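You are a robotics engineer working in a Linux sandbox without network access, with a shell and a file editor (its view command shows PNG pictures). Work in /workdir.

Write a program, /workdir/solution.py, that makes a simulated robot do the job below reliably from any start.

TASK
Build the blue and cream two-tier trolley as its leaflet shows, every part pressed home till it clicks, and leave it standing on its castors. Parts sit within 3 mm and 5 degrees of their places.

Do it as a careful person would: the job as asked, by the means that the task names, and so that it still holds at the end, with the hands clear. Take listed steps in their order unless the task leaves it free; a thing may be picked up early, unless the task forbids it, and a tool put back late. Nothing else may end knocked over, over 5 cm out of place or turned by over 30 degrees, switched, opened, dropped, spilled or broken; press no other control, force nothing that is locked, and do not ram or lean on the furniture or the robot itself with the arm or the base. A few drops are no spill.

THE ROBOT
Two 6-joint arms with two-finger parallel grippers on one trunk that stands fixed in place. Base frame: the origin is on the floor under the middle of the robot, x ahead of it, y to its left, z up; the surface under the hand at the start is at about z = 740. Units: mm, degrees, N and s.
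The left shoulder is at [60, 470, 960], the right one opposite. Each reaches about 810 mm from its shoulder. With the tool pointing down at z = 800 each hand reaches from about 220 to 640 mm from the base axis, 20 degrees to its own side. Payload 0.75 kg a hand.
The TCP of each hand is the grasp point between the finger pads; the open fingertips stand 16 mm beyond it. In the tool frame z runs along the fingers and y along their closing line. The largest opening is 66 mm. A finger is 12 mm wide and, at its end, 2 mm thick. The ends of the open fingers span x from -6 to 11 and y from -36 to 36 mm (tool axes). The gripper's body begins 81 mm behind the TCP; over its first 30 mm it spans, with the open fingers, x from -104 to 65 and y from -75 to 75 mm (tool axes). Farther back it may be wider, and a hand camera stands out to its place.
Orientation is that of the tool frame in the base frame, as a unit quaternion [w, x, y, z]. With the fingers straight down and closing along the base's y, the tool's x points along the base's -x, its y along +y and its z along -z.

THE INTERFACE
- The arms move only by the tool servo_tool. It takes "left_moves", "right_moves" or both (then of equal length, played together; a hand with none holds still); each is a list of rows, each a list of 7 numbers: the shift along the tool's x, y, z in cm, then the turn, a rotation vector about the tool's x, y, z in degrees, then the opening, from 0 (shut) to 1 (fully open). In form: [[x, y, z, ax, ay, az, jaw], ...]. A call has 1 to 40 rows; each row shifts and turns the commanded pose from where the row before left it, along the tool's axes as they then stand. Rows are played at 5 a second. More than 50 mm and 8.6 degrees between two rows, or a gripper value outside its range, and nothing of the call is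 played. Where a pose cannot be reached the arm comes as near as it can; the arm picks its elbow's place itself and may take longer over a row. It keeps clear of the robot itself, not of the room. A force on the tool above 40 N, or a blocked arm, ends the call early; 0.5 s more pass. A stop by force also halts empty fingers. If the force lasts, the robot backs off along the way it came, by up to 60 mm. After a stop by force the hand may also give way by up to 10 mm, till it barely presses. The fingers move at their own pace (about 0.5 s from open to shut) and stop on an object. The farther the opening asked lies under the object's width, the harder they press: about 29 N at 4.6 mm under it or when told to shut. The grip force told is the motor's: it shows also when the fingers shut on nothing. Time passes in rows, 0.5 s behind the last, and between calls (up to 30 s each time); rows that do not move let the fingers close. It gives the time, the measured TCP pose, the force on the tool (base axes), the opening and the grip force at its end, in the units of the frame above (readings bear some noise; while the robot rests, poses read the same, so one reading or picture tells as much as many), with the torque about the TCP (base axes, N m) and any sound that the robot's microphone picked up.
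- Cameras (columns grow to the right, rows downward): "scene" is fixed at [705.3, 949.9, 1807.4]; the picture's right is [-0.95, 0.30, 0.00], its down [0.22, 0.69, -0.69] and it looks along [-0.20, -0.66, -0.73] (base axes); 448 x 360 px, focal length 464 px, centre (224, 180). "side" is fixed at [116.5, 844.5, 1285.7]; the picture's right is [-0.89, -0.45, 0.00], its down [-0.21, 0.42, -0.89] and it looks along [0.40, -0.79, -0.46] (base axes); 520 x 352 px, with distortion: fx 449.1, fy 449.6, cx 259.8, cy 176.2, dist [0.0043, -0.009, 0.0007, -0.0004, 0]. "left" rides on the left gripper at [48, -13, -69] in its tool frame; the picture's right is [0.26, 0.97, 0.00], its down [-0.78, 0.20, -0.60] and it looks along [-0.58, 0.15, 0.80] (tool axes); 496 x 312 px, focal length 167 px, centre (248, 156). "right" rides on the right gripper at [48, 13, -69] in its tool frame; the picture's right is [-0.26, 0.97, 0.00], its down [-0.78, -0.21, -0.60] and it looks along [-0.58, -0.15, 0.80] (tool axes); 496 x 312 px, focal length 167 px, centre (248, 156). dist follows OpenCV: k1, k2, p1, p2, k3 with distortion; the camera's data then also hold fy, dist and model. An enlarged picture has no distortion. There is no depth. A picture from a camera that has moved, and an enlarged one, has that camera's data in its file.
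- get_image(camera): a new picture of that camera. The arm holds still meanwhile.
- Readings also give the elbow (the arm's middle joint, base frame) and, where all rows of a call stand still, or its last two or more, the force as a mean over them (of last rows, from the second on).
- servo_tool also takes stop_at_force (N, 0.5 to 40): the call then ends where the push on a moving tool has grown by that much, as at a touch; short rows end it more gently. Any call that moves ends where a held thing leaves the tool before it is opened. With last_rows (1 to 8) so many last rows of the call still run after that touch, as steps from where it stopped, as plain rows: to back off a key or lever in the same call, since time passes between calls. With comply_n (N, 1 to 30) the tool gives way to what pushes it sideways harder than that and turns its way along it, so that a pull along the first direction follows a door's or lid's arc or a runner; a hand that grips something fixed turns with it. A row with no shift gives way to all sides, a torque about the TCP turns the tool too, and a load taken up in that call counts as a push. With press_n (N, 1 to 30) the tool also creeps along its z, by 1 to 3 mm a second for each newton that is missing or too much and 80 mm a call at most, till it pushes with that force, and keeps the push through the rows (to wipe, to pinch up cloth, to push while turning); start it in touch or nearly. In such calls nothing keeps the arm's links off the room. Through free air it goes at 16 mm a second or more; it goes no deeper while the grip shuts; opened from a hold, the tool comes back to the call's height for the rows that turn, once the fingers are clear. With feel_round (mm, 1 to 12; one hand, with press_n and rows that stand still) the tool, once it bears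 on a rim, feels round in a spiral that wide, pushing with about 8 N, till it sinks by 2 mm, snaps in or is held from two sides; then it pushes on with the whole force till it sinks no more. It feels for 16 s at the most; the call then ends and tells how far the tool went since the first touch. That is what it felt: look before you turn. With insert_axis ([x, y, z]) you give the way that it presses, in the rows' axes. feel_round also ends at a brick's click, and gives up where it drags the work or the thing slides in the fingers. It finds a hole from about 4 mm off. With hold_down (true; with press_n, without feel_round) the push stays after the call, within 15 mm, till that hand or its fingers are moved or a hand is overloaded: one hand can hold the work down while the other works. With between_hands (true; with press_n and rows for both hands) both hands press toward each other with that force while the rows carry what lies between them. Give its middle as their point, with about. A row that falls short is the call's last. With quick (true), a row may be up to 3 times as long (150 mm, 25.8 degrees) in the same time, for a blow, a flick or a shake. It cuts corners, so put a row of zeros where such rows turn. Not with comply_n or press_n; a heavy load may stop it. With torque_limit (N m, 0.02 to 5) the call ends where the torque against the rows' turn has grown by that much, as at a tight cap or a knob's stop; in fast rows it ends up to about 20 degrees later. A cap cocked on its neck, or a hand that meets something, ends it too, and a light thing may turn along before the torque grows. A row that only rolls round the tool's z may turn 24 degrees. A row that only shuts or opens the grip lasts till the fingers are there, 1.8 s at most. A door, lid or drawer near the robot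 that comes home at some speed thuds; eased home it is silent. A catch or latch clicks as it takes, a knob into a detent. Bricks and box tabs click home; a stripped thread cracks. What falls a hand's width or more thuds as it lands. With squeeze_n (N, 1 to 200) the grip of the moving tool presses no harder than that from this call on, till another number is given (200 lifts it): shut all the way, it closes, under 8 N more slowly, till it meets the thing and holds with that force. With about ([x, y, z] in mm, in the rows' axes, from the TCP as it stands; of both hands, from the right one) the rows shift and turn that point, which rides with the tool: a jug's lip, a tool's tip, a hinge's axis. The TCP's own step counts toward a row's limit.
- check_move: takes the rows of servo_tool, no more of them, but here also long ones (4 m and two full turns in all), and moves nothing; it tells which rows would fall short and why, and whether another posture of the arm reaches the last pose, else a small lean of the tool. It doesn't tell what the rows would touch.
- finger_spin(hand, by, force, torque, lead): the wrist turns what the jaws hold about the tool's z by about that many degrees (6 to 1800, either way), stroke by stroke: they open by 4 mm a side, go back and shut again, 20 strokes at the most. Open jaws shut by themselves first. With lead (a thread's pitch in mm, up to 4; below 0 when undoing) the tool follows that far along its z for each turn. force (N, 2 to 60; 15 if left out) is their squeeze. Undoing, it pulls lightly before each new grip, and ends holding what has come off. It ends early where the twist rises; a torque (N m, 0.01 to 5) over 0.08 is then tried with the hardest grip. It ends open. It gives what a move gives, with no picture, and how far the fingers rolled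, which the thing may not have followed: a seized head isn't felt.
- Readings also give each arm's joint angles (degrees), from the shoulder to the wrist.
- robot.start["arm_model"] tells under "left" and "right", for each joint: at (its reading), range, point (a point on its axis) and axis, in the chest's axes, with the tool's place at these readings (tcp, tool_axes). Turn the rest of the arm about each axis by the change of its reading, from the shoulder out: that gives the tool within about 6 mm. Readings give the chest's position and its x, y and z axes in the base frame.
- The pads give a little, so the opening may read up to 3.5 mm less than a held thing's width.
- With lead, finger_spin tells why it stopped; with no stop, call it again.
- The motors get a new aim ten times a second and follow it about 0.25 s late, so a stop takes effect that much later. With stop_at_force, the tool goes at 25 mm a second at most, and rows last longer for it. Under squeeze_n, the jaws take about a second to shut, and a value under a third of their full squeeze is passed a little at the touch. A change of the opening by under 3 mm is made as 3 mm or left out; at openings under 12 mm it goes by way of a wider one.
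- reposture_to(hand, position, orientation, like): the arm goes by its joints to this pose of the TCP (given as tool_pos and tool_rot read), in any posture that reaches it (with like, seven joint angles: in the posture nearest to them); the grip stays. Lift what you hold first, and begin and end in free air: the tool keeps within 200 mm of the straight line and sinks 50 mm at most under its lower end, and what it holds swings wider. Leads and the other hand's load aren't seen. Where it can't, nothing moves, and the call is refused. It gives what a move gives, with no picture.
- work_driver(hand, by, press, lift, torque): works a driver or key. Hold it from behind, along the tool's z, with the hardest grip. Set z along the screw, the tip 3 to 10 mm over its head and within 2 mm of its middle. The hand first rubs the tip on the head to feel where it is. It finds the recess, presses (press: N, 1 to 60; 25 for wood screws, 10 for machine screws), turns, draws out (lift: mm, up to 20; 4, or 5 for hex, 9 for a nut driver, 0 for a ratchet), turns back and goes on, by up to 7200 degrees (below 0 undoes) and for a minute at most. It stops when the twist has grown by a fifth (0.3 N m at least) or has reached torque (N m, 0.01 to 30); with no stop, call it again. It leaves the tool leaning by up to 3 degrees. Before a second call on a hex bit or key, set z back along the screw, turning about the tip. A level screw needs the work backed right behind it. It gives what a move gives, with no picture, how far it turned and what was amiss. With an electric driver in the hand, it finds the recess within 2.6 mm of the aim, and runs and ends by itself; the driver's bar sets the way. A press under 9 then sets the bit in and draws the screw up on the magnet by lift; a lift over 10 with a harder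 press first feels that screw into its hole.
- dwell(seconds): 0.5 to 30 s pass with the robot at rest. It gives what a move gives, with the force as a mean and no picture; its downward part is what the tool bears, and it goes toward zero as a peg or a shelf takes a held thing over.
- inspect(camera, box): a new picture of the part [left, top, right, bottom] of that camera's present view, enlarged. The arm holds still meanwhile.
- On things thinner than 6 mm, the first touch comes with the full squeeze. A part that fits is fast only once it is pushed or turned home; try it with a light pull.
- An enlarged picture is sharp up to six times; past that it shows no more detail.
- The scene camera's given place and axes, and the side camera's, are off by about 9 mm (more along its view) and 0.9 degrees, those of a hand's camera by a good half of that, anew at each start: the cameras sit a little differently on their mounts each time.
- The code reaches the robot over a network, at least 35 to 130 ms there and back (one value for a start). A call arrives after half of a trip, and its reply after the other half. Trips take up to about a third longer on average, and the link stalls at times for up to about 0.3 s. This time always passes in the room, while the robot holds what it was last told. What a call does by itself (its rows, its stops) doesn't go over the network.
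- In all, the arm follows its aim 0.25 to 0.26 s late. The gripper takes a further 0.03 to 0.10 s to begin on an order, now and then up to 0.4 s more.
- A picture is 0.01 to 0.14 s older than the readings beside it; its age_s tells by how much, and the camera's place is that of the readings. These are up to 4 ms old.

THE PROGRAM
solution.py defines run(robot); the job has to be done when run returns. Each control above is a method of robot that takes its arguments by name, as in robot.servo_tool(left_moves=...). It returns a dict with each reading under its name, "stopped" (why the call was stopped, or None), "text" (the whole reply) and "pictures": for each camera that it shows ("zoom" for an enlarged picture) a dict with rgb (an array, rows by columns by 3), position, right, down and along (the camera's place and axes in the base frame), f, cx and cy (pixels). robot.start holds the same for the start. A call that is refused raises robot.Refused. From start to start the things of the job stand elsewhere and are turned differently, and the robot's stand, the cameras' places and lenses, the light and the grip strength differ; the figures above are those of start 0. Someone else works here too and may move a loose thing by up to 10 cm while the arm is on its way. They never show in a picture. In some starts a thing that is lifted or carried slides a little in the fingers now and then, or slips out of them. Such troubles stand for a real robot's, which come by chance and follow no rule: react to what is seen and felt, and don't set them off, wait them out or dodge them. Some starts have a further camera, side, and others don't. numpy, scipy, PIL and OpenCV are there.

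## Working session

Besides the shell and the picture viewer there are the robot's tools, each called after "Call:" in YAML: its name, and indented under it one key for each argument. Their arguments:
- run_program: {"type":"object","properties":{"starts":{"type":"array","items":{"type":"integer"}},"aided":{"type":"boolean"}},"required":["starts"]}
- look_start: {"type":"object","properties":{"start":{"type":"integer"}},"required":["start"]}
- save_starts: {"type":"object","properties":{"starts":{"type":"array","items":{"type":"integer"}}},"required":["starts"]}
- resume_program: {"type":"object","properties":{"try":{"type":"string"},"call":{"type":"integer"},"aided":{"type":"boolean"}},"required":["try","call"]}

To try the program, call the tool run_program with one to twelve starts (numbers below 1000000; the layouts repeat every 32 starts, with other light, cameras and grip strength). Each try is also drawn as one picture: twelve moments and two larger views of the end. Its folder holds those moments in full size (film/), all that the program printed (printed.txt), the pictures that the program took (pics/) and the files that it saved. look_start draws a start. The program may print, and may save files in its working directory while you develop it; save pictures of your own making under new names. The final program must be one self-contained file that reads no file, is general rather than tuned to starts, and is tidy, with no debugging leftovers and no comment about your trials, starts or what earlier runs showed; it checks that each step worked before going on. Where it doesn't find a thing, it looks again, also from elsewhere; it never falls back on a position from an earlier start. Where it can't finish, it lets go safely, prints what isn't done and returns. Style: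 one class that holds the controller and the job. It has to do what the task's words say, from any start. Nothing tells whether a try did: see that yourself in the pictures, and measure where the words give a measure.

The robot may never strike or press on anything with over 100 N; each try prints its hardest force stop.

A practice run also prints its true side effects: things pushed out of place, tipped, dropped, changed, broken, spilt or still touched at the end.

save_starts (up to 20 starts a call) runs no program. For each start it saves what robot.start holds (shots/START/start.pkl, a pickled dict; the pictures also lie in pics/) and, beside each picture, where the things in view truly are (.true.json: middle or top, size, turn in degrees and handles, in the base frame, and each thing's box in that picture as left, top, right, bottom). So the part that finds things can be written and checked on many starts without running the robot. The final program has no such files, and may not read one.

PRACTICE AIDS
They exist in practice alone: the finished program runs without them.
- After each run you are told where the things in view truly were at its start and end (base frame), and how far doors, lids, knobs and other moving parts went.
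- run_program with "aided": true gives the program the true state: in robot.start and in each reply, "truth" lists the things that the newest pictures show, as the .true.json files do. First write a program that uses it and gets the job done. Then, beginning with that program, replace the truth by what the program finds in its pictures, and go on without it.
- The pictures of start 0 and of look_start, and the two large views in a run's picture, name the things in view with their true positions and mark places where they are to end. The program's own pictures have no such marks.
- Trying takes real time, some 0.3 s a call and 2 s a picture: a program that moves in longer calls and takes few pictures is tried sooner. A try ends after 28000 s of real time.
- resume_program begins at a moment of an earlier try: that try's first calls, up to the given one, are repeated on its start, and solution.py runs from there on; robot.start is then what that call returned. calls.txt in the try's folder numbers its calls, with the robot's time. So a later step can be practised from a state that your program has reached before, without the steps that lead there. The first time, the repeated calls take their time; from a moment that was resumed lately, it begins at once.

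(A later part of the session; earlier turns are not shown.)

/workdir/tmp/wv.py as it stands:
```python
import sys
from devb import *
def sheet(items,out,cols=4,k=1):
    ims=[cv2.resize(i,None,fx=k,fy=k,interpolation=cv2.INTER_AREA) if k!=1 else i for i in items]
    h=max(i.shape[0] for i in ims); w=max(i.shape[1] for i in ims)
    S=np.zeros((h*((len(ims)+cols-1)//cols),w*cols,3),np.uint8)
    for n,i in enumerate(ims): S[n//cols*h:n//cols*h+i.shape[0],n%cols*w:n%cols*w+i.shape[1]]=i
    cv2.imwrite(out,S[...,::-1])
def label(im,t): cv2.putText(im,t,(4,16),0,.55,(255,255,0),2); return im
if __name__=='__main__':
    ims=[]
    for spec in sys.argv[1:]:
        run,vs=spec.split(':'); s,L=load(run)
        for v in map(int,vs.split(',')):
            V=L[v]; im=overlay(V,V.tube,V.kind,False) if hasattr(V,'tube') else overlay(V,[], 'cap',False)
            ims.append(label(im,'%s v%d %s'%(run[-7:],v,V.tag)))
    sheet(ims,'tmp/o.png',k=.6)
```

View /workdir/runs/079_start225/film.png

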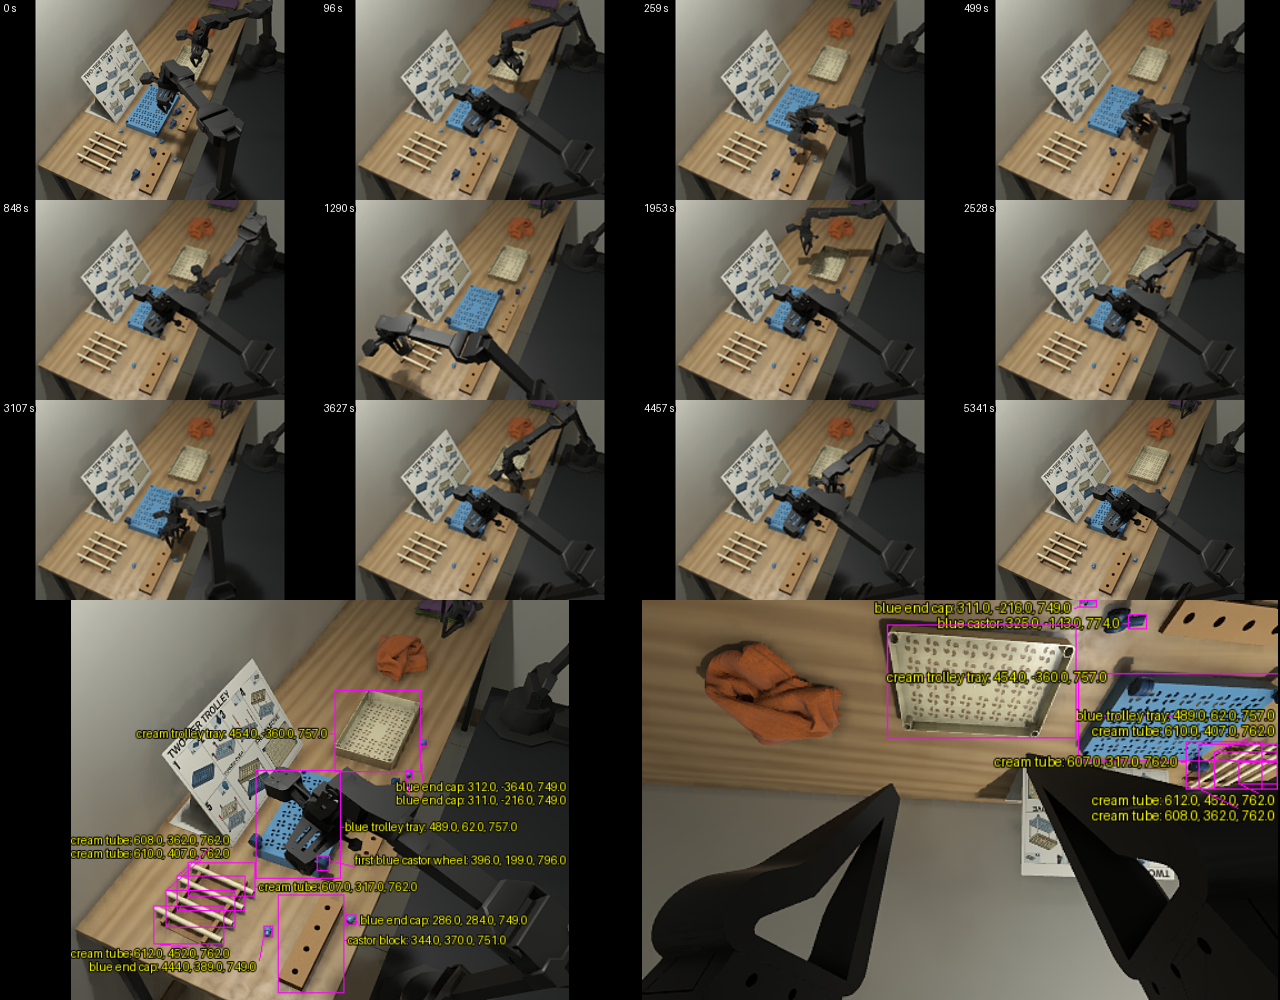

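```bash
cd /workdir && grep -vE "walk|REFUSED" runs/079_start225/notes.txt | sed -n 20,200p | cut -c1-220
```

```text
[107 t118 v33] site [460.   15.  775.1] 122.13
[107 t118 v33] MARK finding the parts 0
[117 t138 v36] examine castor True 1.5 [382.65  26.67 753.12] [-0.51 -0.86 -0.04] [-0.86  0.51 -0.05]
[126 t149 v39] examine cap True 1.72 [373.63 -34.92 750.13] [-0.65  0.76 -0.03] [-0.76 -0.64  0.09]
[126 t149 v39] grasps [382.65  26.67 753.12] right [('left', 'wheel', 20), ('right', 'wheel', 12)]
[130 t154 v40] last look castor 0.74 0.49 12.52 [55.03 48.53 74.27  4.56 38.84  0.3 ]
[133 t160 v40] took wheel [22.5]
[133 t160 v40] lift [31, 18, 16]
[134 t162 v40] lay [ 367.  -140.   746.2] -60.0 -53.35 [ 42.91  36.09  96.73   3.57  48.75 107.88]
[152 t194 v43] examine castor True 1.78 [ 368.59 -140.01  755.19] [ 0.41 -0.75  0.52] [0.87 0.49 0.02]
[156 t200 v44] last look castor 0.66 0.6 10.77 [ 58.68  48.4   78.73 -23.61  73.21 137.86]
[163 t210 v44] took stem [10.9]
[163 t210 v44] lift [0, 0, 0]
[164 t213 v44] meet [432.   0. 910.] [0.22 0.83 0.52] 14.18 [ 45.6   34.87  69.56  21.2   51.3  -32.7 ]
[171 t231 v44] taker 9.74 [-32.4   39.26  76.03 -66.94  62.76  17.8 ] [-0.25 -0.36 -0.35]
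[172 t232 v44] handed 30.6 [-0.15 -1.8  -0.16] [0.14 0.09 0.47]
[175 t238 v44] insert castor 1 0 19.46 [ -37.33   31.06   97.86   -0.43   50.12 -124.77]
[180 t249 v45] tray blue 128 [500.4   63.29 773.95] [ 0. -0. -1.] 90.57
[187 t257 v47] watch castor 2 0.63 [ 1.29 -1.9  -0.89] [-0.   0.9  0. ]
[194 t270 v47] hooked [-5.9   3.97 -9.41] 30.4
[196 t270 v47] TEXT ['heard: snap']
[196 t272 v47] push 9 [0, 0] [0.59 0.96 0.42] [[0.4, 0.1, 10.5]]
[199 t276 v47] MARK castor 1 1
[209 t286 v50] examine castor True 1.74 [414.48 429.45 754.54] [-0.12 -0.84  0.52] [ 0.99 -0.14  0.01]
[214 t293 v51] last look castor 0.85 0.94 10.35 [ 12.95  33.54 112.36 -36.53  51.13 -38.71]
[216 t297 v51] took stem [10.8]
[216 t297 v51] lift [0, 0, 0]
[217 t300 v51] meet [432.   0. 910.] [ 0.   -0.71  0.71] 12.96 [ -41.59   33.63   78.17  -47.13   45.36 -101.58]
[224 t319 v51] taker 7.85 [36.46 29.96 82.79 52.13 49.31 13.81] [ 0.27 -0.45 -0.01]
[225 t320 v51] handed 29.1 [ 0.15  0.14 -0.43] [-0.11  0.25  0.69]
[228 t326 v51] insert castor 3 0 5.12 [ 46.81  45.24  70.65   3.    65.92 141.57]
[233 t336 v52] tray blue 138 [495.13  69.5  774.02] [ 0. -0. -1.] 91.42
[242 t348 v54] watch castor 2 0.66 [ 1.92 -1.   -2.42] [-0. -0.  0.]
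[249 t360 v54] hooked [-4.29 -4.82 -9.85] 28.8
[251 t361 v54] TEXT ['heard: snap']
[251 t362 v54] push 9 [0, 0] [-0.37 -1.21 -0.29] [[-0.5, 1.4, 11.7]]
[254 t366 v54] MARK castor 2 2
[258 t372 v55] tray blue 106 [491.4   61.58 774.13] [ 0.  0. -1.] 91.62
[262 t378 v56] tray cream 135 [ 459.18 -357.19  742.51] [-0. -0.  1.] -88.25
[291 t409 v64] tube 0.87 [606. 322. 762.] -2
[291 t409 v64] tube 0.83 [608. 368. 762.] -2
[291 t409 v64] tube 0.71 [600. 458. 762.] -2
[291 t409 v64] tube 0.69 [608. 412. 762.] -2
[291 t409 v64] site [460.   15.  775.1] 122.12
[300 t422 v67] examine cap True 1.74 [372.86 -34.52 750.51] [-0.67  0.73  0.13] [-0.72 -0.68  0.12]
[300 t422 v67] grasps [372.86 -34.52 750.51] right [('left', 'cap', 9), ('left', 'lump', 76), ('right', 'cap', 5), ('right', 'lump', 74)]
[304 t427 v68] last look cap 0.76 0.85 5.71 [ 54.56  51.97  65.2   -2.24  65.71 109.57]
[311 t438 v68] took cap [16.3]
[311 t438 v68] lift [0, 0, 0]
[312 t440 v68] lay [ 317.  -210.   746.2] 100.0 -32.13 [ 49.05  30.22 110.3   -9.54  50.05 143.48]
[331 t471 v71] examine cap True 1.82 [381.07 220.59 749.98] [-0.18 -0.98  0.08] [ 0.98 -0.18 -0.05]
[331 t471 v71] grasps [381.07 220.59 749.98] right [('left', 'lump', 109)]
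[335 t477 v72] last look cap 0.74 0.99 259.95 [-38.13  30.03 110.7   -1.02  33.25   5.79]
[337 t482 v72] took lump [23.6]
[337 t482 v72] lift [71, 63, 58]
[338 t485 v72] lay [327.  180.  746.2] -160.0 117.66 [-46.1   28.89 112.06  -7.95  35.17  63.01]
[353 t508 v75] examine cap True 1.6 [322.3  177.35 749.41] [-0.92 -0.38  0.05] [ 0.38 -0.92  0.05]
[353 t508 v75] grasps [322.3  177.35 749.41] right [('left', 'cap', 4), ('left', 'lump', 66), ('right', 'lump', 154)]
[358 t515 v76] last look cap 0.35 0.57 154.29 [67.43 65.32 45.46 -3.55 36.18 14.62]
[360 t520 v76] took lump [20.6]
[360 t520 v76] lift [0, 0, 1]
[361 t523 v76] lay [ 317.  -360.   746.2] 60.0 -10.47 [ 42.29  28.29 125.32 -33.23  55.6  156.53]
[380 t560 v79] examine cap True 1.76 [588.68 248.78 748.92] [-0.47 -0.88  0.04] [ 0.88 -0.46  0.14]
[380 t560 v79] grasps [588.68 248.78 748.92] left [('left', 'cap', 19), ('left', 'lump', 81)]
[384 t566 v80] last look cap 0.76 0.9 19.06 [-24.9   59.71  50.07   4.89  69.   -85.54]
[391 t576 v80] took cap [16.6]
[391 t576 v80] lift [0, 0, 0]
[392 t578 v80] lay [447.  390.  746.2] -60.0 -56.14 [ -14.65   32.37  105.3     6.77   46.75 -136.65]
[409 t607 v83] examine castor True 1.68 [373.45 107.33 755.43] [-0.05 -0.85  0.53] [ 1.   -0.03  0.05]
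[409 t607 v83] grasps [373.45 107.33 755.43] left [('left', 'wheel', 33), ('right', 'wheel', 58)]
[413 t613 v84] last look castor 0.8 0.81 33.85 [ -55.26   43.74   82.32   14.08   57.02 -149.42]
[420 t623 v84] took wheel [23.6]
[420 t623 v84] lift [53, 37, 34]
[421 t626 v84] lay [447.  470.  746.2] 180.0 -48.34 [ -0.31  27.34 114.66  -0.32  36.69   2.74]
[430 t651 v84] MARK making room 2
[441 t661 v87] examine castor True 1.72 [396.3  293.73 754.75] [-0.68  0.53  0.51] [-0.6  -0.8   0.03]
[441 t661 v87] grasps [396.3  293.73 754.75] right [('left', 'wheel', 33), ('left', 'stem', 32)]
[445 t666 v88] last look castor 0.77 0.65 183.9 [-26.43  32.18 106.23  -3.34  50.39  -8.28]
[447 t670 v88] took wheel [22.8]
[447 t670 v88] lift [73, 54, 53]
[448 t673 v88] lay [ 327.  -130.   746.2] -80.0 42.85 [ -64.28   61.67   50.78  -13.36   38.28 -153.2 ]
[458 t695 v88] held up 5.8
[471 t714 v91] examine castor False 1.29 [ 332.79 -137.    754.87] [ 0.11 -0.89  0.45] [0.99 0.13 0.01]
[480 t725 v94] examine castor False 1.13 [ 334.01 -135.76  756.4 ] [ 0.06 -0.96  0.28] [1.   0.08 0.06]
[489 t736 v97] examine castor False 1.32 [ 333.33 -136.29  755.81] [ 0.18 -0.85  0.49] [ 0.98  0.17 -0.06]
[500 t749 v100] examine castor True 1.64 [449.17 475.29 754.09] [-0.86  0.02  0.51] [ 0.01 -1.    0.05]
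[500 t749 v100] grasps [449.17 475.29 754.09] right [('left', 'wheel', 4), ('left', 'stem', 9)]
[504 t754 v101] last look castor 0.83 0.89 129.48 [-0.01 51.65 72.97  0.48 84.42  3.88]
[511 t765 v101] took stem [10.8]
[511 t765 v101] lift [0, 0, 0]
[512 t768 v101] lay [ 377.  -130.   746.2] -40.0 43.17 [-67.6   59.8   55.37  20.73  38.28 141.92]
[536 t811 v104] examine castor True 1.81 [ 370.4  -126.12  754.71] [ 0.66 -0.54  0.52] [ 0.63  0.77 -0.01]
[536 t811 v104] thing None [ 334.51 -160.09  750.  ] 996 34.95
[545 t822 v107] examine castor False 1.28 [ 331.56 -146.82  757.33] [ 0.29 -0.91  0.28] [0.95 0.32 0.04]
[554 t832 v110] examine castor False 1.3 [ 331.66 -147.2   755.05] [ 0.26 -0.9   0.36] [ 0.96  0.26 -0.03]
[563 t843 v113] examine castor False 1.08 [ 334.16 -153.04  768.75] [0.03 0.29 0.96] [-1.   -0.04  0.04]
[567 t849 v114] last look castor 0.63 0.48 10.81 [ 61.32  43.84  88.4  -31.38  61.29 126.74]
[574 t859 v114] took stem [10.8]
[574 t859 v114] lift [0, 0, 0]
[575 t862 v114] meet [432.   0. 910.] [0.43 0.74 0.52] 15.9 [ 48.27  32.63  73.48  10.63  45.56 -10.46]
[584 t881 v114] taker 13.34 [-32.36  38.99  77.02 -68.99  60.47  26.95] [ 0.    0.34 -0.41]
[585 t882 v114] handed 30.0 [ 0.33  0.34 -0.42] [-0.02  0.02  0.14]
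[588 t888 v114] insert castor 0 0 7.64 [-23.07  53.17  56.48 -15.72  64.29  75.87]
[593 t899 v115] tray blue 127 [492.31  61.81 773.96] [-0.  0. -1.] 91.15
[600 t908 v117] watch castor 2 0.64 [-0.7   0.5  -1.82] [ 0.   0.9 -0. ]
[608 t922 v117] hooked [ -5.67   4.33 -11.01] 30.0
[610 t924 v117] push 9 [0, 0] [0.47 0.45 1.45] [[5.2, -2.0, 13.3]]
[611 t924 v117] TEXT ['heard: snap']
[611 t925 v117] push 16 [0, 0] [0.4  0.74 0.45] [[6.5, -4.8, 16.2]]
[614 t930 v117] MARK castor 3 3
[642 t960 v125] thing None [ 333.51 -156.45  750.  ] 608 37.32
[651 t968 v128] examine cap True 1.74 [285.75 287.61 749.4 ] [ 0.46  0.89 -0.05] [-0.86  0.46  0.22]
[660 t979 v131] examine cap True 1.77 [442.49 390.03 748.99] [ 0.35 -0.94 -0.01] [ 0.85  0.32 -0.42]
[671 t991 v134] examine castor False 1.25 [ 331.19 -150.76  754.66] [ 0.28 -0.86  0.43] [ 0.95  0.31 -0.  ]
[682 t1004 v137] examine castor False 1.2 [ 331.31 -150.53  754.95] [ 0.28 -0.86  0.42] [0.95 0.32 0.01]
[692 t1015 v140] examine castor False 1.19 [ 331.32 -150.65  754.97] [ 0.29 -0.86  0.42] [ 0.95  0.31 -0.  ]
[701 t1026 v143] examine cap True 1.65 [ 313.81 -212.11  749.47] [-0.17  0.99 -0.  ] [-0.92 -0.16 -0.35]
[701 t1026 v143] thing None [ 334.79 -145.47  750.  ] 1048 53.66
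[701 t1026 v143] thing None [ 349.66 -113.98  750.  ] 428 60.65
[712 t1038 v146] examine castor False 1.17 [ 333.2  -149.22  755.63] [ 0.14 -0.89  0.42] [0.94 0.25 0.21]
[724 t1051 v149] examine castor False 1.2 [ 331.29 -150.55  754.57] [ 0.3  -0.85  0.43] [ 0.94  0.33 -0.  ]
[736 t1065 v152] examine castor False 1.16 [ 331.91 -150.03  755.13] [ 0.28 -0.87  0.42] [0.92 0.36 0.13]
[756 t1089 v158] examine cap True 1.66 [ 318.06 -359.63  749.54] [ 0.38  0.92 -0.02] [-0.92  0.38  0.09]
[782 t1118 v166] thing None [ 317.06 -360.09  750.  ] 348 91.06
[782 t1118 v166] thing None [ 314.14 -213.2   750.  ] 332 102.06
[782 t1118 v166] thing None [ 330.54 -158.89  750.  ] 692 35.94
[782 t1118 v166] thing None [585.37 -36.11 750.  ] 228 0.0
[782 t1118 v166] thing None [285.19 285.47 750.  ] 288 101.78
[782 t1118 v166] thing None [442.06 393.18 750.  ] 284 113.64
[801 t1142 v172] thing blue [470.54 204.85 784.  ] 328 145.32
[810 t1152 v175] examine cap True 1.82 [285.7  287.52 749.81] [ 0.46  0.89 -0.03] [-0.89  0.46 -0.03]
[819 t1162 v178] examine cap True 1.78 [442.54 389.99 748.91] [ 0.36 -0.93  0.03] [0.93 0.36 0.13]
[830 t1176 v181] examine castor False 1.28 [ 331.31 -150.74  754.43] [ 0.26 -0.86  0.43] [0.95 0.3  0.02]
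[840 t1187 v184] examine castor False 1.23 [ 331.17 -150.51  755.02] [ 0.29 -0.87  0.41] [0.95 0.32 0.01]
[850 t1198 v187] examine castor False 1.2 [ 331.27 -150.55  754.69] [ 0.29 -0.86  0.43] [0.95 0.32 0.01]
[859 t1210 v190] examine cap True 1.75 [ 313.47 -211.67  749.18] [-0.16  0.99  0.03] [-0.98 -0.16  0.14]
[859 t1210 v190] thing None [ 332.31 -147.06  750.  ] 1100 53.65
[870 t1222 v193] examine castor False 1.26 [ 331.   -150.79  754.42] [ 0.3  -0.85  0.43] [ 0.95  0.33 -0.01]
[880 t1232 v196] examine castor False 1.22 [ 331.42 -150.77  754.92] [ 0.29 -0.87  0.41] [0.95 0.32 0.  ]
[890 t1244 v199] examine castor False 1.2 [ 331.38 -150.6   754.93] [ 0.29 -0.86  0.41] [ 0.95  0.32 -0.  ]
[910 t1268 v205] examine cap True 1.79 [ 318.11 -359.72  749.48] [0.38 0.92 0.06] [-0.9   0.35  0.27]
[946 t1310 v216] thing None [ 316.73 -360.22  750.  ] 360 89.35
[946 t1310 v216] thing None [ 313.63 -214.37  750.  ] 324 118.56
[946 t1310 v216] thing None [ 333.5  -158.19  750.  ] 556 28.62
[946 t1310 v216] thing None [284.96 286.59 750.  ] 324 101.86
[946 t1310 v216] thing None [441.62 392.71 750.  ] 292 109.01
[965 t1334 v222] thing blue [473. 206. 784.] 144 138.98
[974 t1343 v225] examine cap True 1.82 [285.68 287.75 749.46] [ 0.45  0.89 -0.03] [-0.89  0.45 -0.07]
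[983 t1354 v228] examine cap True 1.78 [442.7  389.89 748.64] [ 0.35 -0.94  0.02] [0.93 0.35 0.09]
[994 t1367 v231] examine castor False 1.25 [ 331.42 -150.75  754.85] [ 0.28 -0.86  0.43] [0.95 0.31 0.01]
[1005 t1379 v234] examine castor False 1.22 [ 331.18 -150.76  754.87] [ 0.29 -0.86  0.42] [ 0.95  0.32 -0.  ]
[1015 t1391 v237] examine castor False 1.21 [ 331.43 -150.83  754.92] [ 0.28 -0.87  0.41] [0.95 0.31 0.01]
[1024 t1403 v240] examine cap True 1.76 [ 313.35 -211.81  748.86] [-0.17  0.99 -0.  ] [-0.98 -0.17 -0.07]
[1024 t1403 v240] thing None [ 332.59 -148.46  750.  ] 1052 54.12
[1035 t1415 v243] examine castor False 1.24 [ 330.93 -150.84  755.15] [ 0.31 -0.87  0.39] [ 0.94  0.33 -0.01]
[1045 t1426 v246] examine castor False 1.2 [ 331.32 -150.53  754.94] [ 0.29 -0.86  0.43] [0.95 0.32 0.  ]
[1055 t1437 v249] examine castor False 1.23 [ 331.13 -150.92  754.68] [ 0.28 -0.87  0.4 ] [0.95 0.31 0.01]
[1064 t1448 v252] examine cap True 1.7 [ 318.09 -359.72  749.26] [ 0.37  0.93 -0.03] [-0.9   0.37  0.24]
[1100 t1488 v263] thing None [ 317.18 -361.5   750.  ] 320 101.8
[1100 t1488 v263] thing None [ 313.62 -214.    750.  ] 252 86.65
[1100 t1488 v263] thing None [ 334.11 -155.03  750.  ] 704 43.4
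[1100 t1488 v263] thing None [586. -16. 750.] 108 0.0
[1100 t1488 v263] thing None [285.27 285.35 750.  ] 284 105.99
[1100 t1488 v263] thing None [442.44 391.95 750.  ] 292 121.96
[1119 t1510 v269] TROUBLE no further castor is to be found Traceback (most recent call last):
  File "/workdir/main.py", line 2604, in persist
    step(*arguments)
    ~~~~^^^^^^^^^^^^
  File "/workdir/main.py", line 2156, in fit_castor
    self.fetch_castor(OTHER[hand])
    ~~~~~~~~~~~~~~~~~^^^^^^^^^^^^^
  File "/workdir/main.py", line 2123, in fetch_castor
    name = self.find("castor", hand)
  File "/workdir/main.py", line 1693, in find
    raise LookupError(f"no further {kind} is to be found")
LookupError: no further castor is to be found

[1125 t1518 v270] tray blue 132 [489.82  64.65 774.07] [ 0. -0. -1.] 92.56
[1129 t1523 v271] tray cream 136 [ 458.98 -357.28  742.28] [-0. -0.  1.] -88.14
[1156 t1551 v279] tube 0.81 [610. 412. 762.] -2
[1156 t1551 v279] tube 0.8 [608. 322. 762.] -2
```

```bash
cd /workdir && cat src/30_parts.py
```

```text
def level(T, height):
    """The pose of a tray that lies flat at that height, either way up."""
    return frame(about(2, heading(T[:3, 0])) @ about(0, 180 * (T[2, 2] < 0)), [*T[:2, 3], height])


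# ---------------------------------------------------------------- the small parts
# A part's frame lies at the end that goes into a socket, z along the part. A castor's wheel
# trails toward x and turns about y. Shapes are lists of convex pieces.

def lathe(*profile, arc=(0, 345), n=24):
    circle = about(2, np.linspace(*arc, n))[:, :2, 0]
    return np.vstack([flat(radius * circle, z) for radius, z in profile])


AXLE = np.array([8.5, 0, 36.3])
WHEEL = frame(np.c_[X, Z, -Y], AXLE)
TUBE_LENGTH, TUBE_PITCH, TUBE_HEIGHTS = 180.0, 45.0, (22.0, 6.2)
END_FOR_END = shift(Z * TUBE_LENGTH) @ turn(0, 180)
SHAPES = {
    "castor": [lathe((5.4, 0), (6.2, 1.2), (6.2, 15)), lathe((7.85, 15), (7.85, 18)), lathe((6.9, 18), (6.9, 32)),
               place(WHEEL, lathe((13, -11.9), (13.8, -11), (13.8, 11), (13, 11.9))),
               place(WHEEL, lathe((16.1, -10.5), (16.1, 10.5), arc=(-177, -10), n=12))],
    "cap": [lathe((5.4, 0), (6.2, 1.2), (6.2, 9)), lathe((9.1, 9), (9.1, 17.5), (7, 22))],
    "tube": [lathe((6.2, 0), (6.2, TUBE_LENGTH))]}
MIDDLE = {"castor": np.array([5, 0, 28.0]), "cap": np.array([0, 0, 14.0]), "tube": Z * TUBE_LENGTH / 2}
RESTS = {  # the ways in which a part comes to lie, the usual one first
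    "castor": [about(1, pitch) for pitch in (59, -91, 0, 15, 35)] + [about(0, 90), about(0, -90)],
    "cap": [about(1, 90), np.eye(3), about(1, 180)]}
BLOCKS = {"cap strip": (50, (200, 44, 14)), "castor block": (60, (236, 56, 22))}  # hole pitch, size
FAINT = 0.3  # the sharpness of an edge that is barely to be seen
TRAY_BLUE = np.array([0.70, 1, 1.22])
FINGER = ((18, -4, 11, 4), (-30, -20, 21, 24), (-50, -26, 33, 31), (-75, -32, 33, 38))  # z, x range, thickness
CALIBRATION_VIEWS = (  # yaw, tilt and roll of the left tool, and the camera's distance
    (0, 0, 0, 230), (10, 25, -30, 260), (-30, 30, 40, 210), (-45, 45, 0, 300), (-50, 80, 25, 260),
    (-85, 70, -50, 250), (-80, 25, 20, 200), (-140, 10, 0, 240), (-100, -15, 0, 170), (-60, 0, 60, 280),
    (-40, 15, -70, 170), (-10, 50, 60, 220))


def part_box(kind, T):
    points = np.vstack(SHAPES[kind])
    return box(T @ shift((points.min(0) + points.max(0)) / 2), np.ptp(points, axis=0) - 2)


def corners(solid, margin=0):
    return place(solid.T, grid((1, -1), (1, -1), (1, -1)).T * (solid.half + margin))


def paint(image, pixels, value=1):
    """Fills the convex hull of the pixels."""
    hull = cv2.convexHull(np.round((np.clip(pixels, -4000, 4000) - 0.5) * 8).astype(np.int32))
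    cv2.fillConvexPoly(image, hull, value, shift=3)


def shade(image, view, ends, nearest):
    """Fills the outline of the convex body with these corners, as far as it lies beyond a depth."""
    points = (ends[:, None, None] + (ends[:, None] - ends[:, None, None]) * np.linspace(0, 1, 12)[:, None]).reshape(-1, 3)
    points = points[place(inv(view.T), points)[:, 2] > nearest]
    if len(points):
        paint(image, project(view, points))


def hues(rgb, blur=0.8):
    """Red over green and green over blue, as logarithms, and the brightness."""
    light = np.log(cv2.GaussianBlur(rgb.astype(np.float32), (0, 0), blur) + 4)
    return light[..., 0] - light[..., 1], light[..., 1] - light[..., 2], np.exp(light[..., 1])


def blueness(rgb):
    """From -1 on wood, paper and cream plastic to 1 on blue plastic."""
    red, green, _ = hues(rgb)
    return np.clip(-(red + green + 0.12) / 0.12, -1, 1)


def partness(rgb):
    """Like blueness, but it takes in the castors' dark grey hubs and cuts edges in their middle."""
    r, _, b = cv2.split(cv2.GaussianBlur(rgb.astype(np.float32), (0, 0), 0.9))
    share = np.interp(r, [60, 110], [0.82, 1.05]).astype(np.float32)
    return np.clip((b - share * r - 2) / (0.1 * r + 4), -1, 1)


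def navyness(rgb):
    """From -1 on the blue tray, whose blue is greenish, to 1 on the castors."""
    r, g, b = cv2.split(cv2.GaussianBlur(rgb.astype(np.float32), (0, 0), 1.2))
    return np.clip((b - g - 0.92 * np.abs(g - r) - 1.5) / (0.02 * g + 0.7), -1, 1)


def creamness(rgb, gap=0.08):
    """From -1 on wood and blue plastic to 1 on cream plastic, which is at least by the gap less red than the wood."""
    red, green, light = hues(rgb)
    wood = min(np.median(np.r_[red[red > 0.14], 0.2]), 0.23)
    return np.clip(np.minimum((wood - gap - red) / 0.06, np.maximum((green - 0.07) / 0.06, (light - 235) / 10)), -1, 1)


def bar(length, width, yaw, reach, at=(0, 0)):
    """A square picture, reach pixels from middle to edge, of a turned rectangle."""
    u, v = np.meshgrid(*[np.arange(-reach, reach + 1)] * 2)
    p = np.stack([u, v], -1) @ about(2, yaw)[:2, :2] - at
    return np.clip(np.array([length, width]) / 2 + 0.5 - np.abs(p), 0, 1).prod(-1).astype(np.float32)


def best_turns(image, kernel, yaws):
    """The best response of a turned kernel at each pixel, and the yaw that gives it."""
    responses = np.array([cv2.filter2D(image, -1, kernel(yaw), borderType=cv2.BORDER_CONSTANT) for yaw in yaws])
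    return responses.max(0), np.asarray(yaws)[responses.argmax(0)]


def edge_points(evidence, covered):
    """Points, finer than a pixel, where the evidence changes its sign."""
    contours, _ = cv2.findContours((evidence > 0).astype(np.uint8), cv2.RETR_LIST, cv2.CHAIN_APPROX_NONE)
    u, v = np.vstack([c[::3, 0] for c in contours if len(c) > 60] + [np.zeros((0, 2), int)]).T
    blocked = cv2.dilate(np.pad(covered[1:-1, 1:-1], 1, constant_values=True).astype(np.uint8), np.ones((7, 7)))
    u, v = u[blocked[v, u] == 0], v[blocked[v, u] == 0]
    slope = np.c_[cv2.Sobel(evidence, -1, 1, 0)[v, u], cv2.Sobel(evidence, -1, 0, 1)[v, u]] / 8
    steep = norm(slope)[:, None] + 1e-6
    return np.c_[u, v] + 0.5 - slope / steep * np.clip(evidence[v, u, None] / steep, 0, 1)


def outline_distance(view, T, shape, pixels):
    """How far the pixels lie outside the outline of a shape, in mm at the shape."""
    distances = []
    for piece in shape:
        hull = cv2.convexHull(project(view, place(T, piece)).astype(np.float32))[:, 0].astype(float)
        edges = np.roll(hull, -1, 0) - hull
        long = norm(edges) > 0.05
        normals = unit(edges[long]) @ [[0, -1], [1, 0]]
        distances.append((pixels @ normals.T - (hull[long] * normals).sum(1)).max(1))
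    return np.min(distances, 0) * place(inv(view.T), place(T, shape[-1].mean(0)))[2] / view.f


def fit_outline(views, T, kind, prior, reach=(3, 2, 1.2, 0.8)):
    """Moves a part, from T, until its outline lies on the edges in the views.

    The prior weighs turns about and shifts along the part's own axes.
    """
    def pose(x):
        return T @ shift(MIDDLE[kind]) @ twist(x) @ shift(-MIDDLE[kind])

    x = np.zeros(6)
    for limit in reach:
        near = [v.edges[np.abs(outline_distance(v, pose(x), SHAPES[kind], v.edges)) < 1.5 * limit] for v in views]
        x = fit(lambda x: np.concatenate([outline_distance(v, pose(x), SHAPES[kind], p) for v, p in zip(views, near)]),
                x, prior, [limit, limit], step=0.05)
    return pose(x)


def agreement(views, T, kind):
    """The mean evidence inside the outline of a part, over the views."""
    total, area = 0.0, 1.0
    for view in views:
        inside = np.zeros(view.evidence.shape, np.uint8)
        for piece in SHAPES[kind]:
            paint(inside, project(view, place(T, piece)))
        total += view.evidence[(inside > 0) & ~view.covered].sum()
        area += ((inside > 0) & ~view.covered).sum()
    return total / area


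def contour(view, T, kind):
    """Points of a part, in its own axes, that make its outline in a view, and the outline's normals there."""
    points, normals = [], []
    for piece in SHAPES[kind]:
        ends = piece[cv2.convexHull(project(view, place(T, piece)).astype(np.float32), returnPoints=False)[:, 0]]
        for a, b in zip(ends, np.roll(ends, -1, 0)):
            points += list(np.linspace(a, b, int(norm(b - a) / 2) + 1, endpoint=False))
            normal = unit(np.diff(project(view, place(T, [a, b])), axis=0)[0]) @ [[0, -1], [1, 0]]
            normals += [normal] * (len(points) - len(normals))
    pixels = project(view, place(T, points))
    u, v = np.clip(pixels, 0, np.array(view.covered.shape[::-1]) - 1).astype(int).T
    seen = (outline_distance(view, T, SHAPES[kind], pixels) > -0.2) & ~view.covered[v, u] & (norm(pixels - np.c_[u, v]) < 2)
    return np.array(points)[seen], np.array(normals)[seen]


def support(views, T, kind):
    """The share of a part's outline that runs along edges in the views."""
    near = [False]
    for view in views:
        pixels = project(view, place(T, contour(view, T, kind)[0]))
        near += list(cKDTree(view.edges).query(pixels)[0] * norm(T[:3, 3] - view.T[:3, 3]) / view.f < 1.5)
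    return np.mean(near)


def sharpness(view, points, normals, blur):
    """For rows of points: how much each looks like an edge with that normal in the picture, and how much like clutter."""
    sigma = blur * view.f / norm(points[len(points) // 2].reshape(-1, 3).mean(0) - view.T[:3, 3])
    r, g, b = cv2.split(cv2.GaussianBlur(np.log(view.rgb + 10, dtype=np.float32), (0, 0), sigma) * np.float32(sigma / 8))
    image, pixels = cv2.merge([g, 3 * (r - g), 3 * (g - b)]), (project(view, points) - 0.5).astype(np.float32)
    dx, dy, seen = (cv2.remap(layer, pixels.reshape(len(points), -1, 2), None, cv2.INTER_LINEAR).reshape(*points.shape[:-1], -1)
                    for layer in (cv2.Sobel(image, -1, 1, 0), cv2.Sobel(image, -1, 0, 1), np.float32(~view.covered)))
    across, along = (norm(dx * n[..., :1] + dy * n[..., 1:]) for n in (normals, normals @ [[0, -1], [1, 0]]))
    return (np.where(seen[..., 0] > 0.5, np.maximum(across - 1.5 * along, 0) / (across + 0.03), FAINT),
            np.where(seen[..., 0] > 0.5, along / (along + 0.03), FAINT / 2))


def contrast(view, T, kind, poses, blur):
    """For each of the poses, which lie near T: how sharply the picture changes across the part's outline."""
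    points, normals = contour(view, T, kind)
    return sharpness(view, place(poses, points), normals, blur)[0] if len(points) else np.zeros((len(poses), 1))


def track(views, T, kind, plane):
    """Finds a part that may have slid or pivoted from T in the x-z plane of a frame of its own; with a score."""
    for blur, step, counts in ((0.7, 1, (11, 0, 11, 4)), (0.4, 0.5, (3, 3, 3, 2)), (0.25, 0.2, (2, 2, 2, 2))):
        x, y, z, pivot = step * grid(*(range(-n, n + 1) for n in counts))
        poses = T @ plane @ frame(about(1, 3 * pivot), np.c_[x, y, z]) @ inv(plane)
        score = np.hstack([contrast(view, T, kind, poses, blur) for view in views]).mean(1)
        best = np.argmax(score - (x ** 2 + z ** 2 + 4 * pivot ** 2 + 20 * y ** 2) / 4000)
        T = poses[best]
    return T, score[best]


def track_tube(views, T, grip):
    """Finds the low end of a tube that may have moved a little from T in fingers at the pose grip; with a score.

    First comes the axis, with sharp edges beside it and no clutter between them, and then the end along it.
    """
    def facing(view):
        sight = T[:3, 3] - view.T[:3, 3]
        across = unit(np.cross(T[:3, 2], sight))
        normal = unit(np.diff(project(view, T[:3, 3] + np.outer([0, 1], across)), axis=0)[0])
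        return across, np.cross(across, T[:3, 2]) * np.sign(sight @ T[:3, 2]), normal

    held, poses = (inv(T) @ grip)[2, 3], T @ turn(2, heading((inv(T) @ grip)[:3, 1]) - 90)
    top, tip, aside = grid(range(-3, 4), np.arange(-12, 12.1, 0.5), np.arange(-2.5, 2.6, 0.5))
    poses = poses @ frame(about(1, np.degrees((top - tip) / held)), np.c_[tip, aside, 0 * tip])
    axes = place(poses, np.outer(np.linspace(6, max(held, 40), 24), Z))
    score = -top ** 2 / 300 - tip ** 2 / 3000 - aside ** 2 / 150
    for view in views:
        across, _, normal = facing(view)
        edge, clutter = sharpness(view, axes[:, :, None] + np.outer([-6.1, 6.1, -4.5, -2, 2, 4.5], across), normal, 0.35)
        score += (edge[..., :2].mean((1, 2)) - clutter[..., 2:].mean((1, 2))) / len(views)
    T, ends = poses[score.argmax()], np.arange(30, -30.1, -0.5)
    axis, total = place(T, np.outer(ends, Z))[:, None], -(ends / 25) ** 2
    for view in views:
        across, away, normal = facing(view)
        rim = 6.1 * about(2, np.linspace(30, 150, 9))[:, :2, 0] @ [across, away]
        normals = unit(np.gradient(project(view, T[:3, 3] + rim), axis=0)) @ [[0, -1], [1, 0]]
        total += np.cumsum(sharpness(view, axis + np.outer([-6.1, 6.1], across), normal, 0.35)[0].mean(1) - FAINT) / 2
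        total += 18 * sharpness(view, axis + rim, normals, 0.35)[0].mean(1)
    return T @ shift(Z * ends[total.argmax()]), score.max() + FAINT / 2


def slipped(view, T, grip):
    """How far a tube has slid from T through fingers at the pose grip, and its pose then."""
    deeper, pivot = grid((-3, -1.5, 0, 1.5, 3), range(-55, 56))
    play, held, found = grip @ frame(about(1, pivot), np.outer(deeper, Z)) @ inv(grip), (inv(T) @ grip)[2, 3], []
    for slide in (s for s in range(-180, 181, 10) if 0 < held - s < TUBE_LENGTH):
        start = T @ shift(Z * slide)
        scores = (contrast(view, start, "tube", play @ start, 1) - 0.2).sum(1)
        found.append((scores.max() - abs(slide) / 15, slide, play[scores.argmax()] @ start))
    return max(found, key=lambda option: option[0])[1:]


def swivel(views, seat):
    """The angle by which a fitted castor is turned from the pose seat."""
    angles, play = np.arange(-180, 180, 10), shift(grid(*[(-1, 0, 1)] * 3).T)
    scores = [np.hstack([contrast(view, T, "castor", play @ T, 0.7) for view in views]).mean(1).max()
              for T in seat @ turn(2, angles)]
    return angles[np.argmax(scores + 0.03 * (np.abs(angles) < 25))]


def find_rod(points, worth, random):
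    """The pose of a tube along the line that gathers most worth among the points; or None."""
    def gathered(middle, axis):
        along = (points - middle) @ axis
        return (norm(points - middle) ** 2 - along ** 2 < 8 ** 2) & (np.abs(along) < 0.6 * TUBE_LENGTH)

    pairs = points[random.integers(len(points), size=(3000, 2))] if len(points) > 100 else []
    lines = [((a + b) / 2, unit(b - a)) for a, b in pairs if 90 < norm(b - a) < TUBE_LENGTH][:200]
    if not lines:
        return None
    middle, axis = max(lines, key=lambda line: worth[gathered(*line)].sum())
    for _ in range(4):
        near = gathered(middle, axis)
        middle = np.average(points[near], 0, worth[near])
        axis = np.linalg.eigh(np.cov(points[near].T, aweights=worth[near]))[1][:, 2]
        along = (points[near] - middle) @ axis
        middle = middle + axis * np.percentile(along, [2, 98]).mean()
    if len(np.unique(along // 5)) * 5 < 0.55 * TUBE_LENGTH:
        return None
    for height in TABLE + np.array(TUBE_HEIGHTS):
        if abs(middle[2] - height) < 4 and abs(axis[2]) < 0.07:
            middle[2], axis[2] = height, 0
    return upright(np.cross(Z, axis), middle) @ turn(1, np.degrees(np.arccos(axis[2]))) @ shift(-MIDDLE["tube"])


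def match_part(views, kind, point, ground):
    """The pose in which a part on the ground best explains the evidence near a point, and how well; or None."""
    plane, reach, play = shift([*point[:2], ground + 12]), 48, 24
    maps = []
    for view in views:
        evidence = Record(**{**vars(view), "rgb": np.where(view.covered, 0, view.evidence).astype(np.float32)})
        image, seen = rectify(evidence, plane, (reach + play, reach + play), 1)
        maps.append(image * seen)

    def match(R):
        T, score = frame(R) @ shift(-MIDDLE[kind]), 0
        T = shift([*point[:2], ground - place(T, np.vstack(SHAPES[kind]))[:, 2].min()]) @ T
        for view, image in zip(views, maps):
            shadow, eye = np.zeros((2 * reach, 2 * reach), np.float32), view.T[:3, 3] - plane[:3, 3]
            for piece in SHAPES[kind]:
                rays = place(T, piece) - view.T[:3, 3]
                paint(shadow, (eye - rays * eye[2] / rays[:, 2:])[:, :2] + reach + 0.5)
            score = score + cv2.matchTemplate(image, shadow, cv2.TM_CCORR) / len(views)
        _, top, _, at = cv2.minMaxLoc(score)
        return top, shift([at[0] - play, at[1] - play, 0]) @ T

    matches = [(*max(map(match, about(2, np.arange(0, 360, 10)) @ rest), key=lambda found: found[0]), 0.1 * (i > 0))
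               for i, rest in enumerate(RESTS[kind])]
    matches.sort(key=lambda found: -found[0])
    fits = []
    for area, resting, rarity in matches[:3]:
        if area > max(100, 0.75 * matches[0][0]):
            T = fit_outline(views, resting, kind, [0.03] * 3 + [0.1] * 3)
            inside, outline = agreement(views, T, kind), support(views, T, kind)
            merit = outline + (inside + area / matches[0][0]) / 2 - rarity - abs(slope(T) - slope(resting)) / 200
            fits.append(Record(kind=kind, T=T, point=place(T, MIDDLE[kind]), area=area, merit=merit,
                               sure=inside > 0.5 and outline > 0.6))
    return max(fits, key=lambda found: found.merit, default=None)


# ---------------------------------------------------------------- ways to hold things

PAD = np.array([3.5, 0, 16])  # the middle of the fingertips' edge, in the tool's axes
HOLDS = {  # the opening for each hold, and the widths that it may read
    "wheel": (36, 17, 38), "disc": (44, 17, 40), "stem": (24, 9, 16), "hood": (50, 27.4, 32.6),
    "fitted castor": (50, 19.5, 25), "cap": (27, 14.5, 19.5), "lump": (33, 9, 28), "tube": (26, 5.5, 14),
    "wall": (24, 0.7, 5)}
GENTLE = {"disc": 9, "lump": 9}  # the squeeze for holds from which a part might shoot out
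KINDS = {"wheel": "castor", "disc": "castor", "stem": "castor", "hood": "castor", "cap": "cap", "lump": "cap", "tube": "tube"}
LOADS = {  # spheres (x, y, z, radius) that cover what a hand carries
    "wheel": [[0, 0, 0, 39]], "disc": [[-9, 0, 12, 29]], "castor": [[5, 0, 28, 28]],
    "cap": [[0, 0, 12, 14]], "lump": [[0, 0, 9, 15]],
    "tube": [[0, 0, z, 11] for z in range(6, 180, 14)],
    "wall": grid(np.linspace(-136, 136, 9), np.linspace(-75, 75, 5), [17], [27]).T}
LYING = {"castor": (25, -31, -15), "cap": (22, 25, 0), "tube": (95, 10, -35)}  # half length; a grip's pitch and place
DROPS = np.array([0, 4, 8, 16, 32])  # from how high a part may be let go
SEAT = {"castor": 15, "cap": 9, "tube": 16}
ENTERED = {"castor": 6.5, "cap": 4.5, "tube": 4.5}  # the depth that shows a peg to be in its socket
FIRM_HOOK = np.array([  # a peg's way into a socket: ahead, up, its lean, and the force
    [-4, 9, 16, 0], [-4, 4, 16, 0], [-4, 1, 16, 1], [-4, -0.5, 16, 3], [-1, -1, 16, 4], [2, -1.5, 16, 4],
    [5, -2, 16, 4], [7, -2, 16, 4], [7, -2.5, 12, 4], [6, -3, 8, 4], [5, -4, 4, 4], [4, -5, 0, 4], [3, -7, 0, 4]])
LIGHT_HOOK = np.array([  # the same for a trolley that rolls away
    [-3, 10, 24, 0], [-3, 6, 24, 0], [-3, 3, 24, 0], [-3, 0.5, 24, 0], [-2, -1, 24, 0], [0, -1.5, 24, 0],
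    [2, -2, 24, 0], [3, -2, 24, 0], [3, -3, 19, 0], [3, -4, 14, 0], [2.5, -5, 9, 0], [2, -6, 4, 0], [1.5, -8, 0, 0]])
CAP_HOOK = np.array([
    [-3, 10, 22, 0], [-3, 6, 22, 0], [-3, 3, 22, 0], [-3, 0.5, 22, 1], [-2, -1, 22, 2], [0, -1.5, 22, 2.5], [2, -2, 22, 2.5],
    [3, -2, 22, 2.5], [3, -3, 17, 2.5], [3, -4, 12, 2.5], [3, -5, 8, 2.5], [3, -6, 4, 2.5], [3, -8, 0, 2.5]])
TRAY_LANDING = np.array([[1.5, -6.5, 3, 0], [1, -7, 2, 0], [0.5, -7.5, 1, 0], [0, -8, 0, 0], [0, -11, 0, 0]])
TUBE_TOP = TRAY[2] - SEAT["tube"] + TUBE_LENGTH  # above the blue tray's underside
STOREY = TUBE_TOP - 15
FITTED = {  # the tray that takes each kind of part, and the height and size of a box round the fitted part
    "castor": ("blue", -18, [44, 44, 35]), "tube": ("blue", 105, [16, 16, 182]), "cap": ("cream", 40, [18, 18, 13])}
HOOKS = {"castor": FIRM_HOOK, "tube": LIGHT_HOOK, "cap": CAP_HOOK}
PUSHES = {"castor": (9, 16, 22, 27), "tube": (9, 14, 18, 22), "cap": (9, 13), "head": (9, 13, 17), "tray": (9, 14, 18, 22)}
YAWS = np.arange(0, 360, 15)


def upright(across, origin):
    """The frame with z up whose y lies along a level direction."""
    return frame(about(2, heading(across) - 90), origin)


def fingers(pitch, flip, tips):
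    """The tool pitched about y, with the middle of its fingertips at a point."""
    return frame(about(1, pitch) @ pointing(flip, 0), tips) @ shift(-PAD)


def slope(T):
    return np.degrees(np.arcsin(np.clip(T[2, 2], -1, 1)))


def tube_grips(along, pitch, flip, depth):
    """Tool poses, in a tube's axes, that come from its x side and lean toward its upper end."""
    return shift(np.multiply.outer(along, Z)) @ turn(1, 90) @ fingers(-pitch, flip, -np.multiply.outer(depth, Z))


def grasps(hold, T, ground):
    """Tool poses that take a part from the ground by a hold, their costs, and the part's pose in the tool.

    A castor that is held by its wheel swings freely; its pose is then that of its axle, with z along the tool.
    A part that is taken anyhow, as a lump or disc, has the pose of the ground under it.
    """
    if hold == "wheel":
        pitch, flip, yaw, roll, depth = grid(range(-50, 51, 10), (0, 180), (0, -12, 12, -24, 24),
                                             (0, -8, 8, -16, 16), (10, 2, -5))
        grip = fingers(0, flip, -np.outer(depth, Z))
        poses = upright(T[:3, 1], place(T, AXLE)) @ turn(2, yaw) @ turn(0, roll) @ turn(1, pitch) @ grip
        return poses, np.abs(yaw) + 1.5 * np.abs(roll) + pitch ** 2 / 80 + 3 * (10 - depth), inv(grip)
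    if hold == "tube":
        end, along, pitch, flip, roll = grid((0, 1), (50, 57, 64, 75), (0, 10, 20, 30), (0, 180), (0, -15, 15))
        lying = (upright(np.cross(Z, T[:3, 2]), T[:3, 3]) @ turn(1, 90 - slope(T)) @ turn(2, 180)
                 @ np.array([np.eye(4), END_FOR_END])[end.astype(int)])
        height = lying[:, 2, 3] + along * lying[:, 2, 2] - ground
        depth = np.minimum(height - 1.5 - pitch / 10 - np.abs(roll) / 5, 9)
        grips = tube_grips(along, pitch, flip, depth)
        poses = lying @ turn(2, roll) @ grips
        return poses, along / 2 + np.abs(roll) - pitch + 12 * (9 - depth), inv(grips)
    if hold in ("lump", "disc"):
        centre, yaws = (MIDDLE["cap"], range(-90, 90, 10)) if hold == "lump" else (AXLE, range(-45, 46, 15))
        yaw, pitch, flip, roll = grid(yaws, range(-55, 56, 5), (0, 180), (0, -10, 10, -20, 20))
        lying, height = upright(np.cross(Z, T[:3, :3] @ centre), place(T, centre)), place(T, centre)[2] - ground
        depth = min(height - 2, 10) - np.abs(pitch) / 12 - np.abs(roll) * HOLDS[hold][0] / 125
        poses = lying @ turn(2, yaw) @ turn(0, roll) @ fingers(pitch, flip, -np.outer(depth, Z))
        cost = (60 + 30 * np.abs(np.sin(np.radians(2 * yaw))) + np.abs(yaw) / 6 + np.abs(pitch) / 3 + 2 * np.abs(roll)
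                + (hold == "disc") * (40 + roll ** 2 / 5))
        return poses, np.where(depth > 0, cost, np.inf), inv(poses) @ lying @ shift(-Z * height)
    pitch, flip, yaw, roll = grid(range(-45, 51, 5), (0, 180), (0, -6, 6), (0, -6, 6))
    lean, tilt = np.radians(pitch + slope(T)), np.radians(pitch)
    if hold == "stem":
        along = 13.5 - 6.5 / np.cos(lean) - 4.8 * np.maximum(np.tan(lean), 0)
        cost = np.where(np.abs(pitch + slope(T) + 5) < 21, (pitch + slope(T)) ** 2 / 20, np.inf)
    else:
        along, cost = 10.7 + 6 * np.abs(np.cos(lean)) + 6 * max(T[2, 2], 0), 0 * pitch
    points = place(T, np.outer(along, Z))
    depth = np.minimum(points[:, 2] - ground - 1.2 - 6 * np.abs(np.sin(tilt)) - np.abs(roll) / 4, 6)
    sideways = -depth * np.tan(tilt) * (hold == "stem")
    grip = fingers(pitch, flip, np.c_[sideways, 0 * depth, -depth])
    poses = upright(np.cross(Z, T[:3, 2]), points) @ turn(2, yaw) @ turn(0, roll) @ grip
    cost = cost + 2 * np.abs(yaw) + 2 * np.abs(roll) + np.where(depth < 1.5, np.inf, 0)
    return poses, cost, inv(grip) @ turn(1, 90 - slope(T)) @ shift(-np.outer(along, Z))


def lowering(hold, inside):
    """Ways, in poses of a held part, that lay it down at the origin, and their costs."""
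    if hold == "wheel":
        pitch = np.arange(-45, 46, 15)
        path = np.array([[-30, 0, 70], [-30, 0, 41], [-10, 0, 30], [7, 0, 20], [15, 0, 17.3]])
        return shift(path) @ turn(1, pitch)[:, None], pitch ** 2 / 80
    if hold in ("lump", "disc"):
        return shift(np.add.outer(DROPS, [50, 15, 2.5])[..., None] * Z), 20 * DROPS
    lying = about(1, 90) @ about(2, -heading(inside[2, :3]))
    turns = {"stem": [about(1, 59), about(1, 75)], "cap": about(1, np.array([90, 80, 100, 65, 115])),
             "tube": [lying], "hood": [about(2, 90) @ about(0, 45), about(2, -90) @ about(0, -45)]}[hold]
    turns, extra = [*turns, pointing(0, 0) @ inside[:3, :3]], np.r_[5 * np.arange(len(turns)), 200]
    index, drop = grid(range(len(turns)), DROPS).astype(int)
    T = frame(np.array(turns)[index]) @ shift(-MIDDLE[KINDS[hold]])
    lift = drop - place(T, np.vstack(SHAPES[KINDS[hold]]))[..., 2].min(1)
    return shift(np.add.outer(lift, [50, 15, 1.5])[..., None] * Z) @ T[:, None], extra[index] + 20 * drop


def near_socket(hand):
    """The socket of the upturned tray that lies nearest to a hand."""
    return SOCKETS[1 if hand == "left" else 3]


def tray_walls(T):
    """The four walls of a tray, as solids."""
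    return {f"wall {i}": box(T @ turn(2, 90 * i) @ shift([WALLS[i % 2], 0, TRAY[2] / 2]), [3, TRAY[1 - i % 2], TRAY[2]])
            for i in range(4)}


def wall_grips(x, y, pitch, flip):
    """Tool poses, in a tray's axes, that pinch the wall at (x, y) from the open side."""
    return frame(about(2, np.where(np.abs(y) < WALLS[1], 90, 0)), np.stack([x, y, 0 * x], -1)) @ fingers(pitch, flip, Z * 12)


def long_wall_grips():
    """Wall grips at the middle of a tray's long side, and their costs."""
    pitch, flip = grid(range(-40, 41, 5), (0, 180))
    return wall_grips(-11 * np.tan(np.radians(pitch)), 0 * pitch + WALLS[1], pitch, flip), np.abs(pitch) / 3


HOOD_GRIPS = np.array([shift([8.3, 0, 30]) @ turn(0, lean) @ turn(2, flip) @ fingers(0, 0, -Z * 7)
                       for lean, flip in product((0, 15, -15, 30, -30), (90, -90))])


def approach(poses, back=(55, 20, 0)):
    """Ways that lead along the tool to the poses."""
    return poses[..., None, :, :] @ shift(-np.outer(back, Z))
```

```bash
cd /workdir && ./py tmp/wv.py 079_start225:89,90,91,132,133,134
```

```text
(no output)
```

View /workdir/tmp/o.png

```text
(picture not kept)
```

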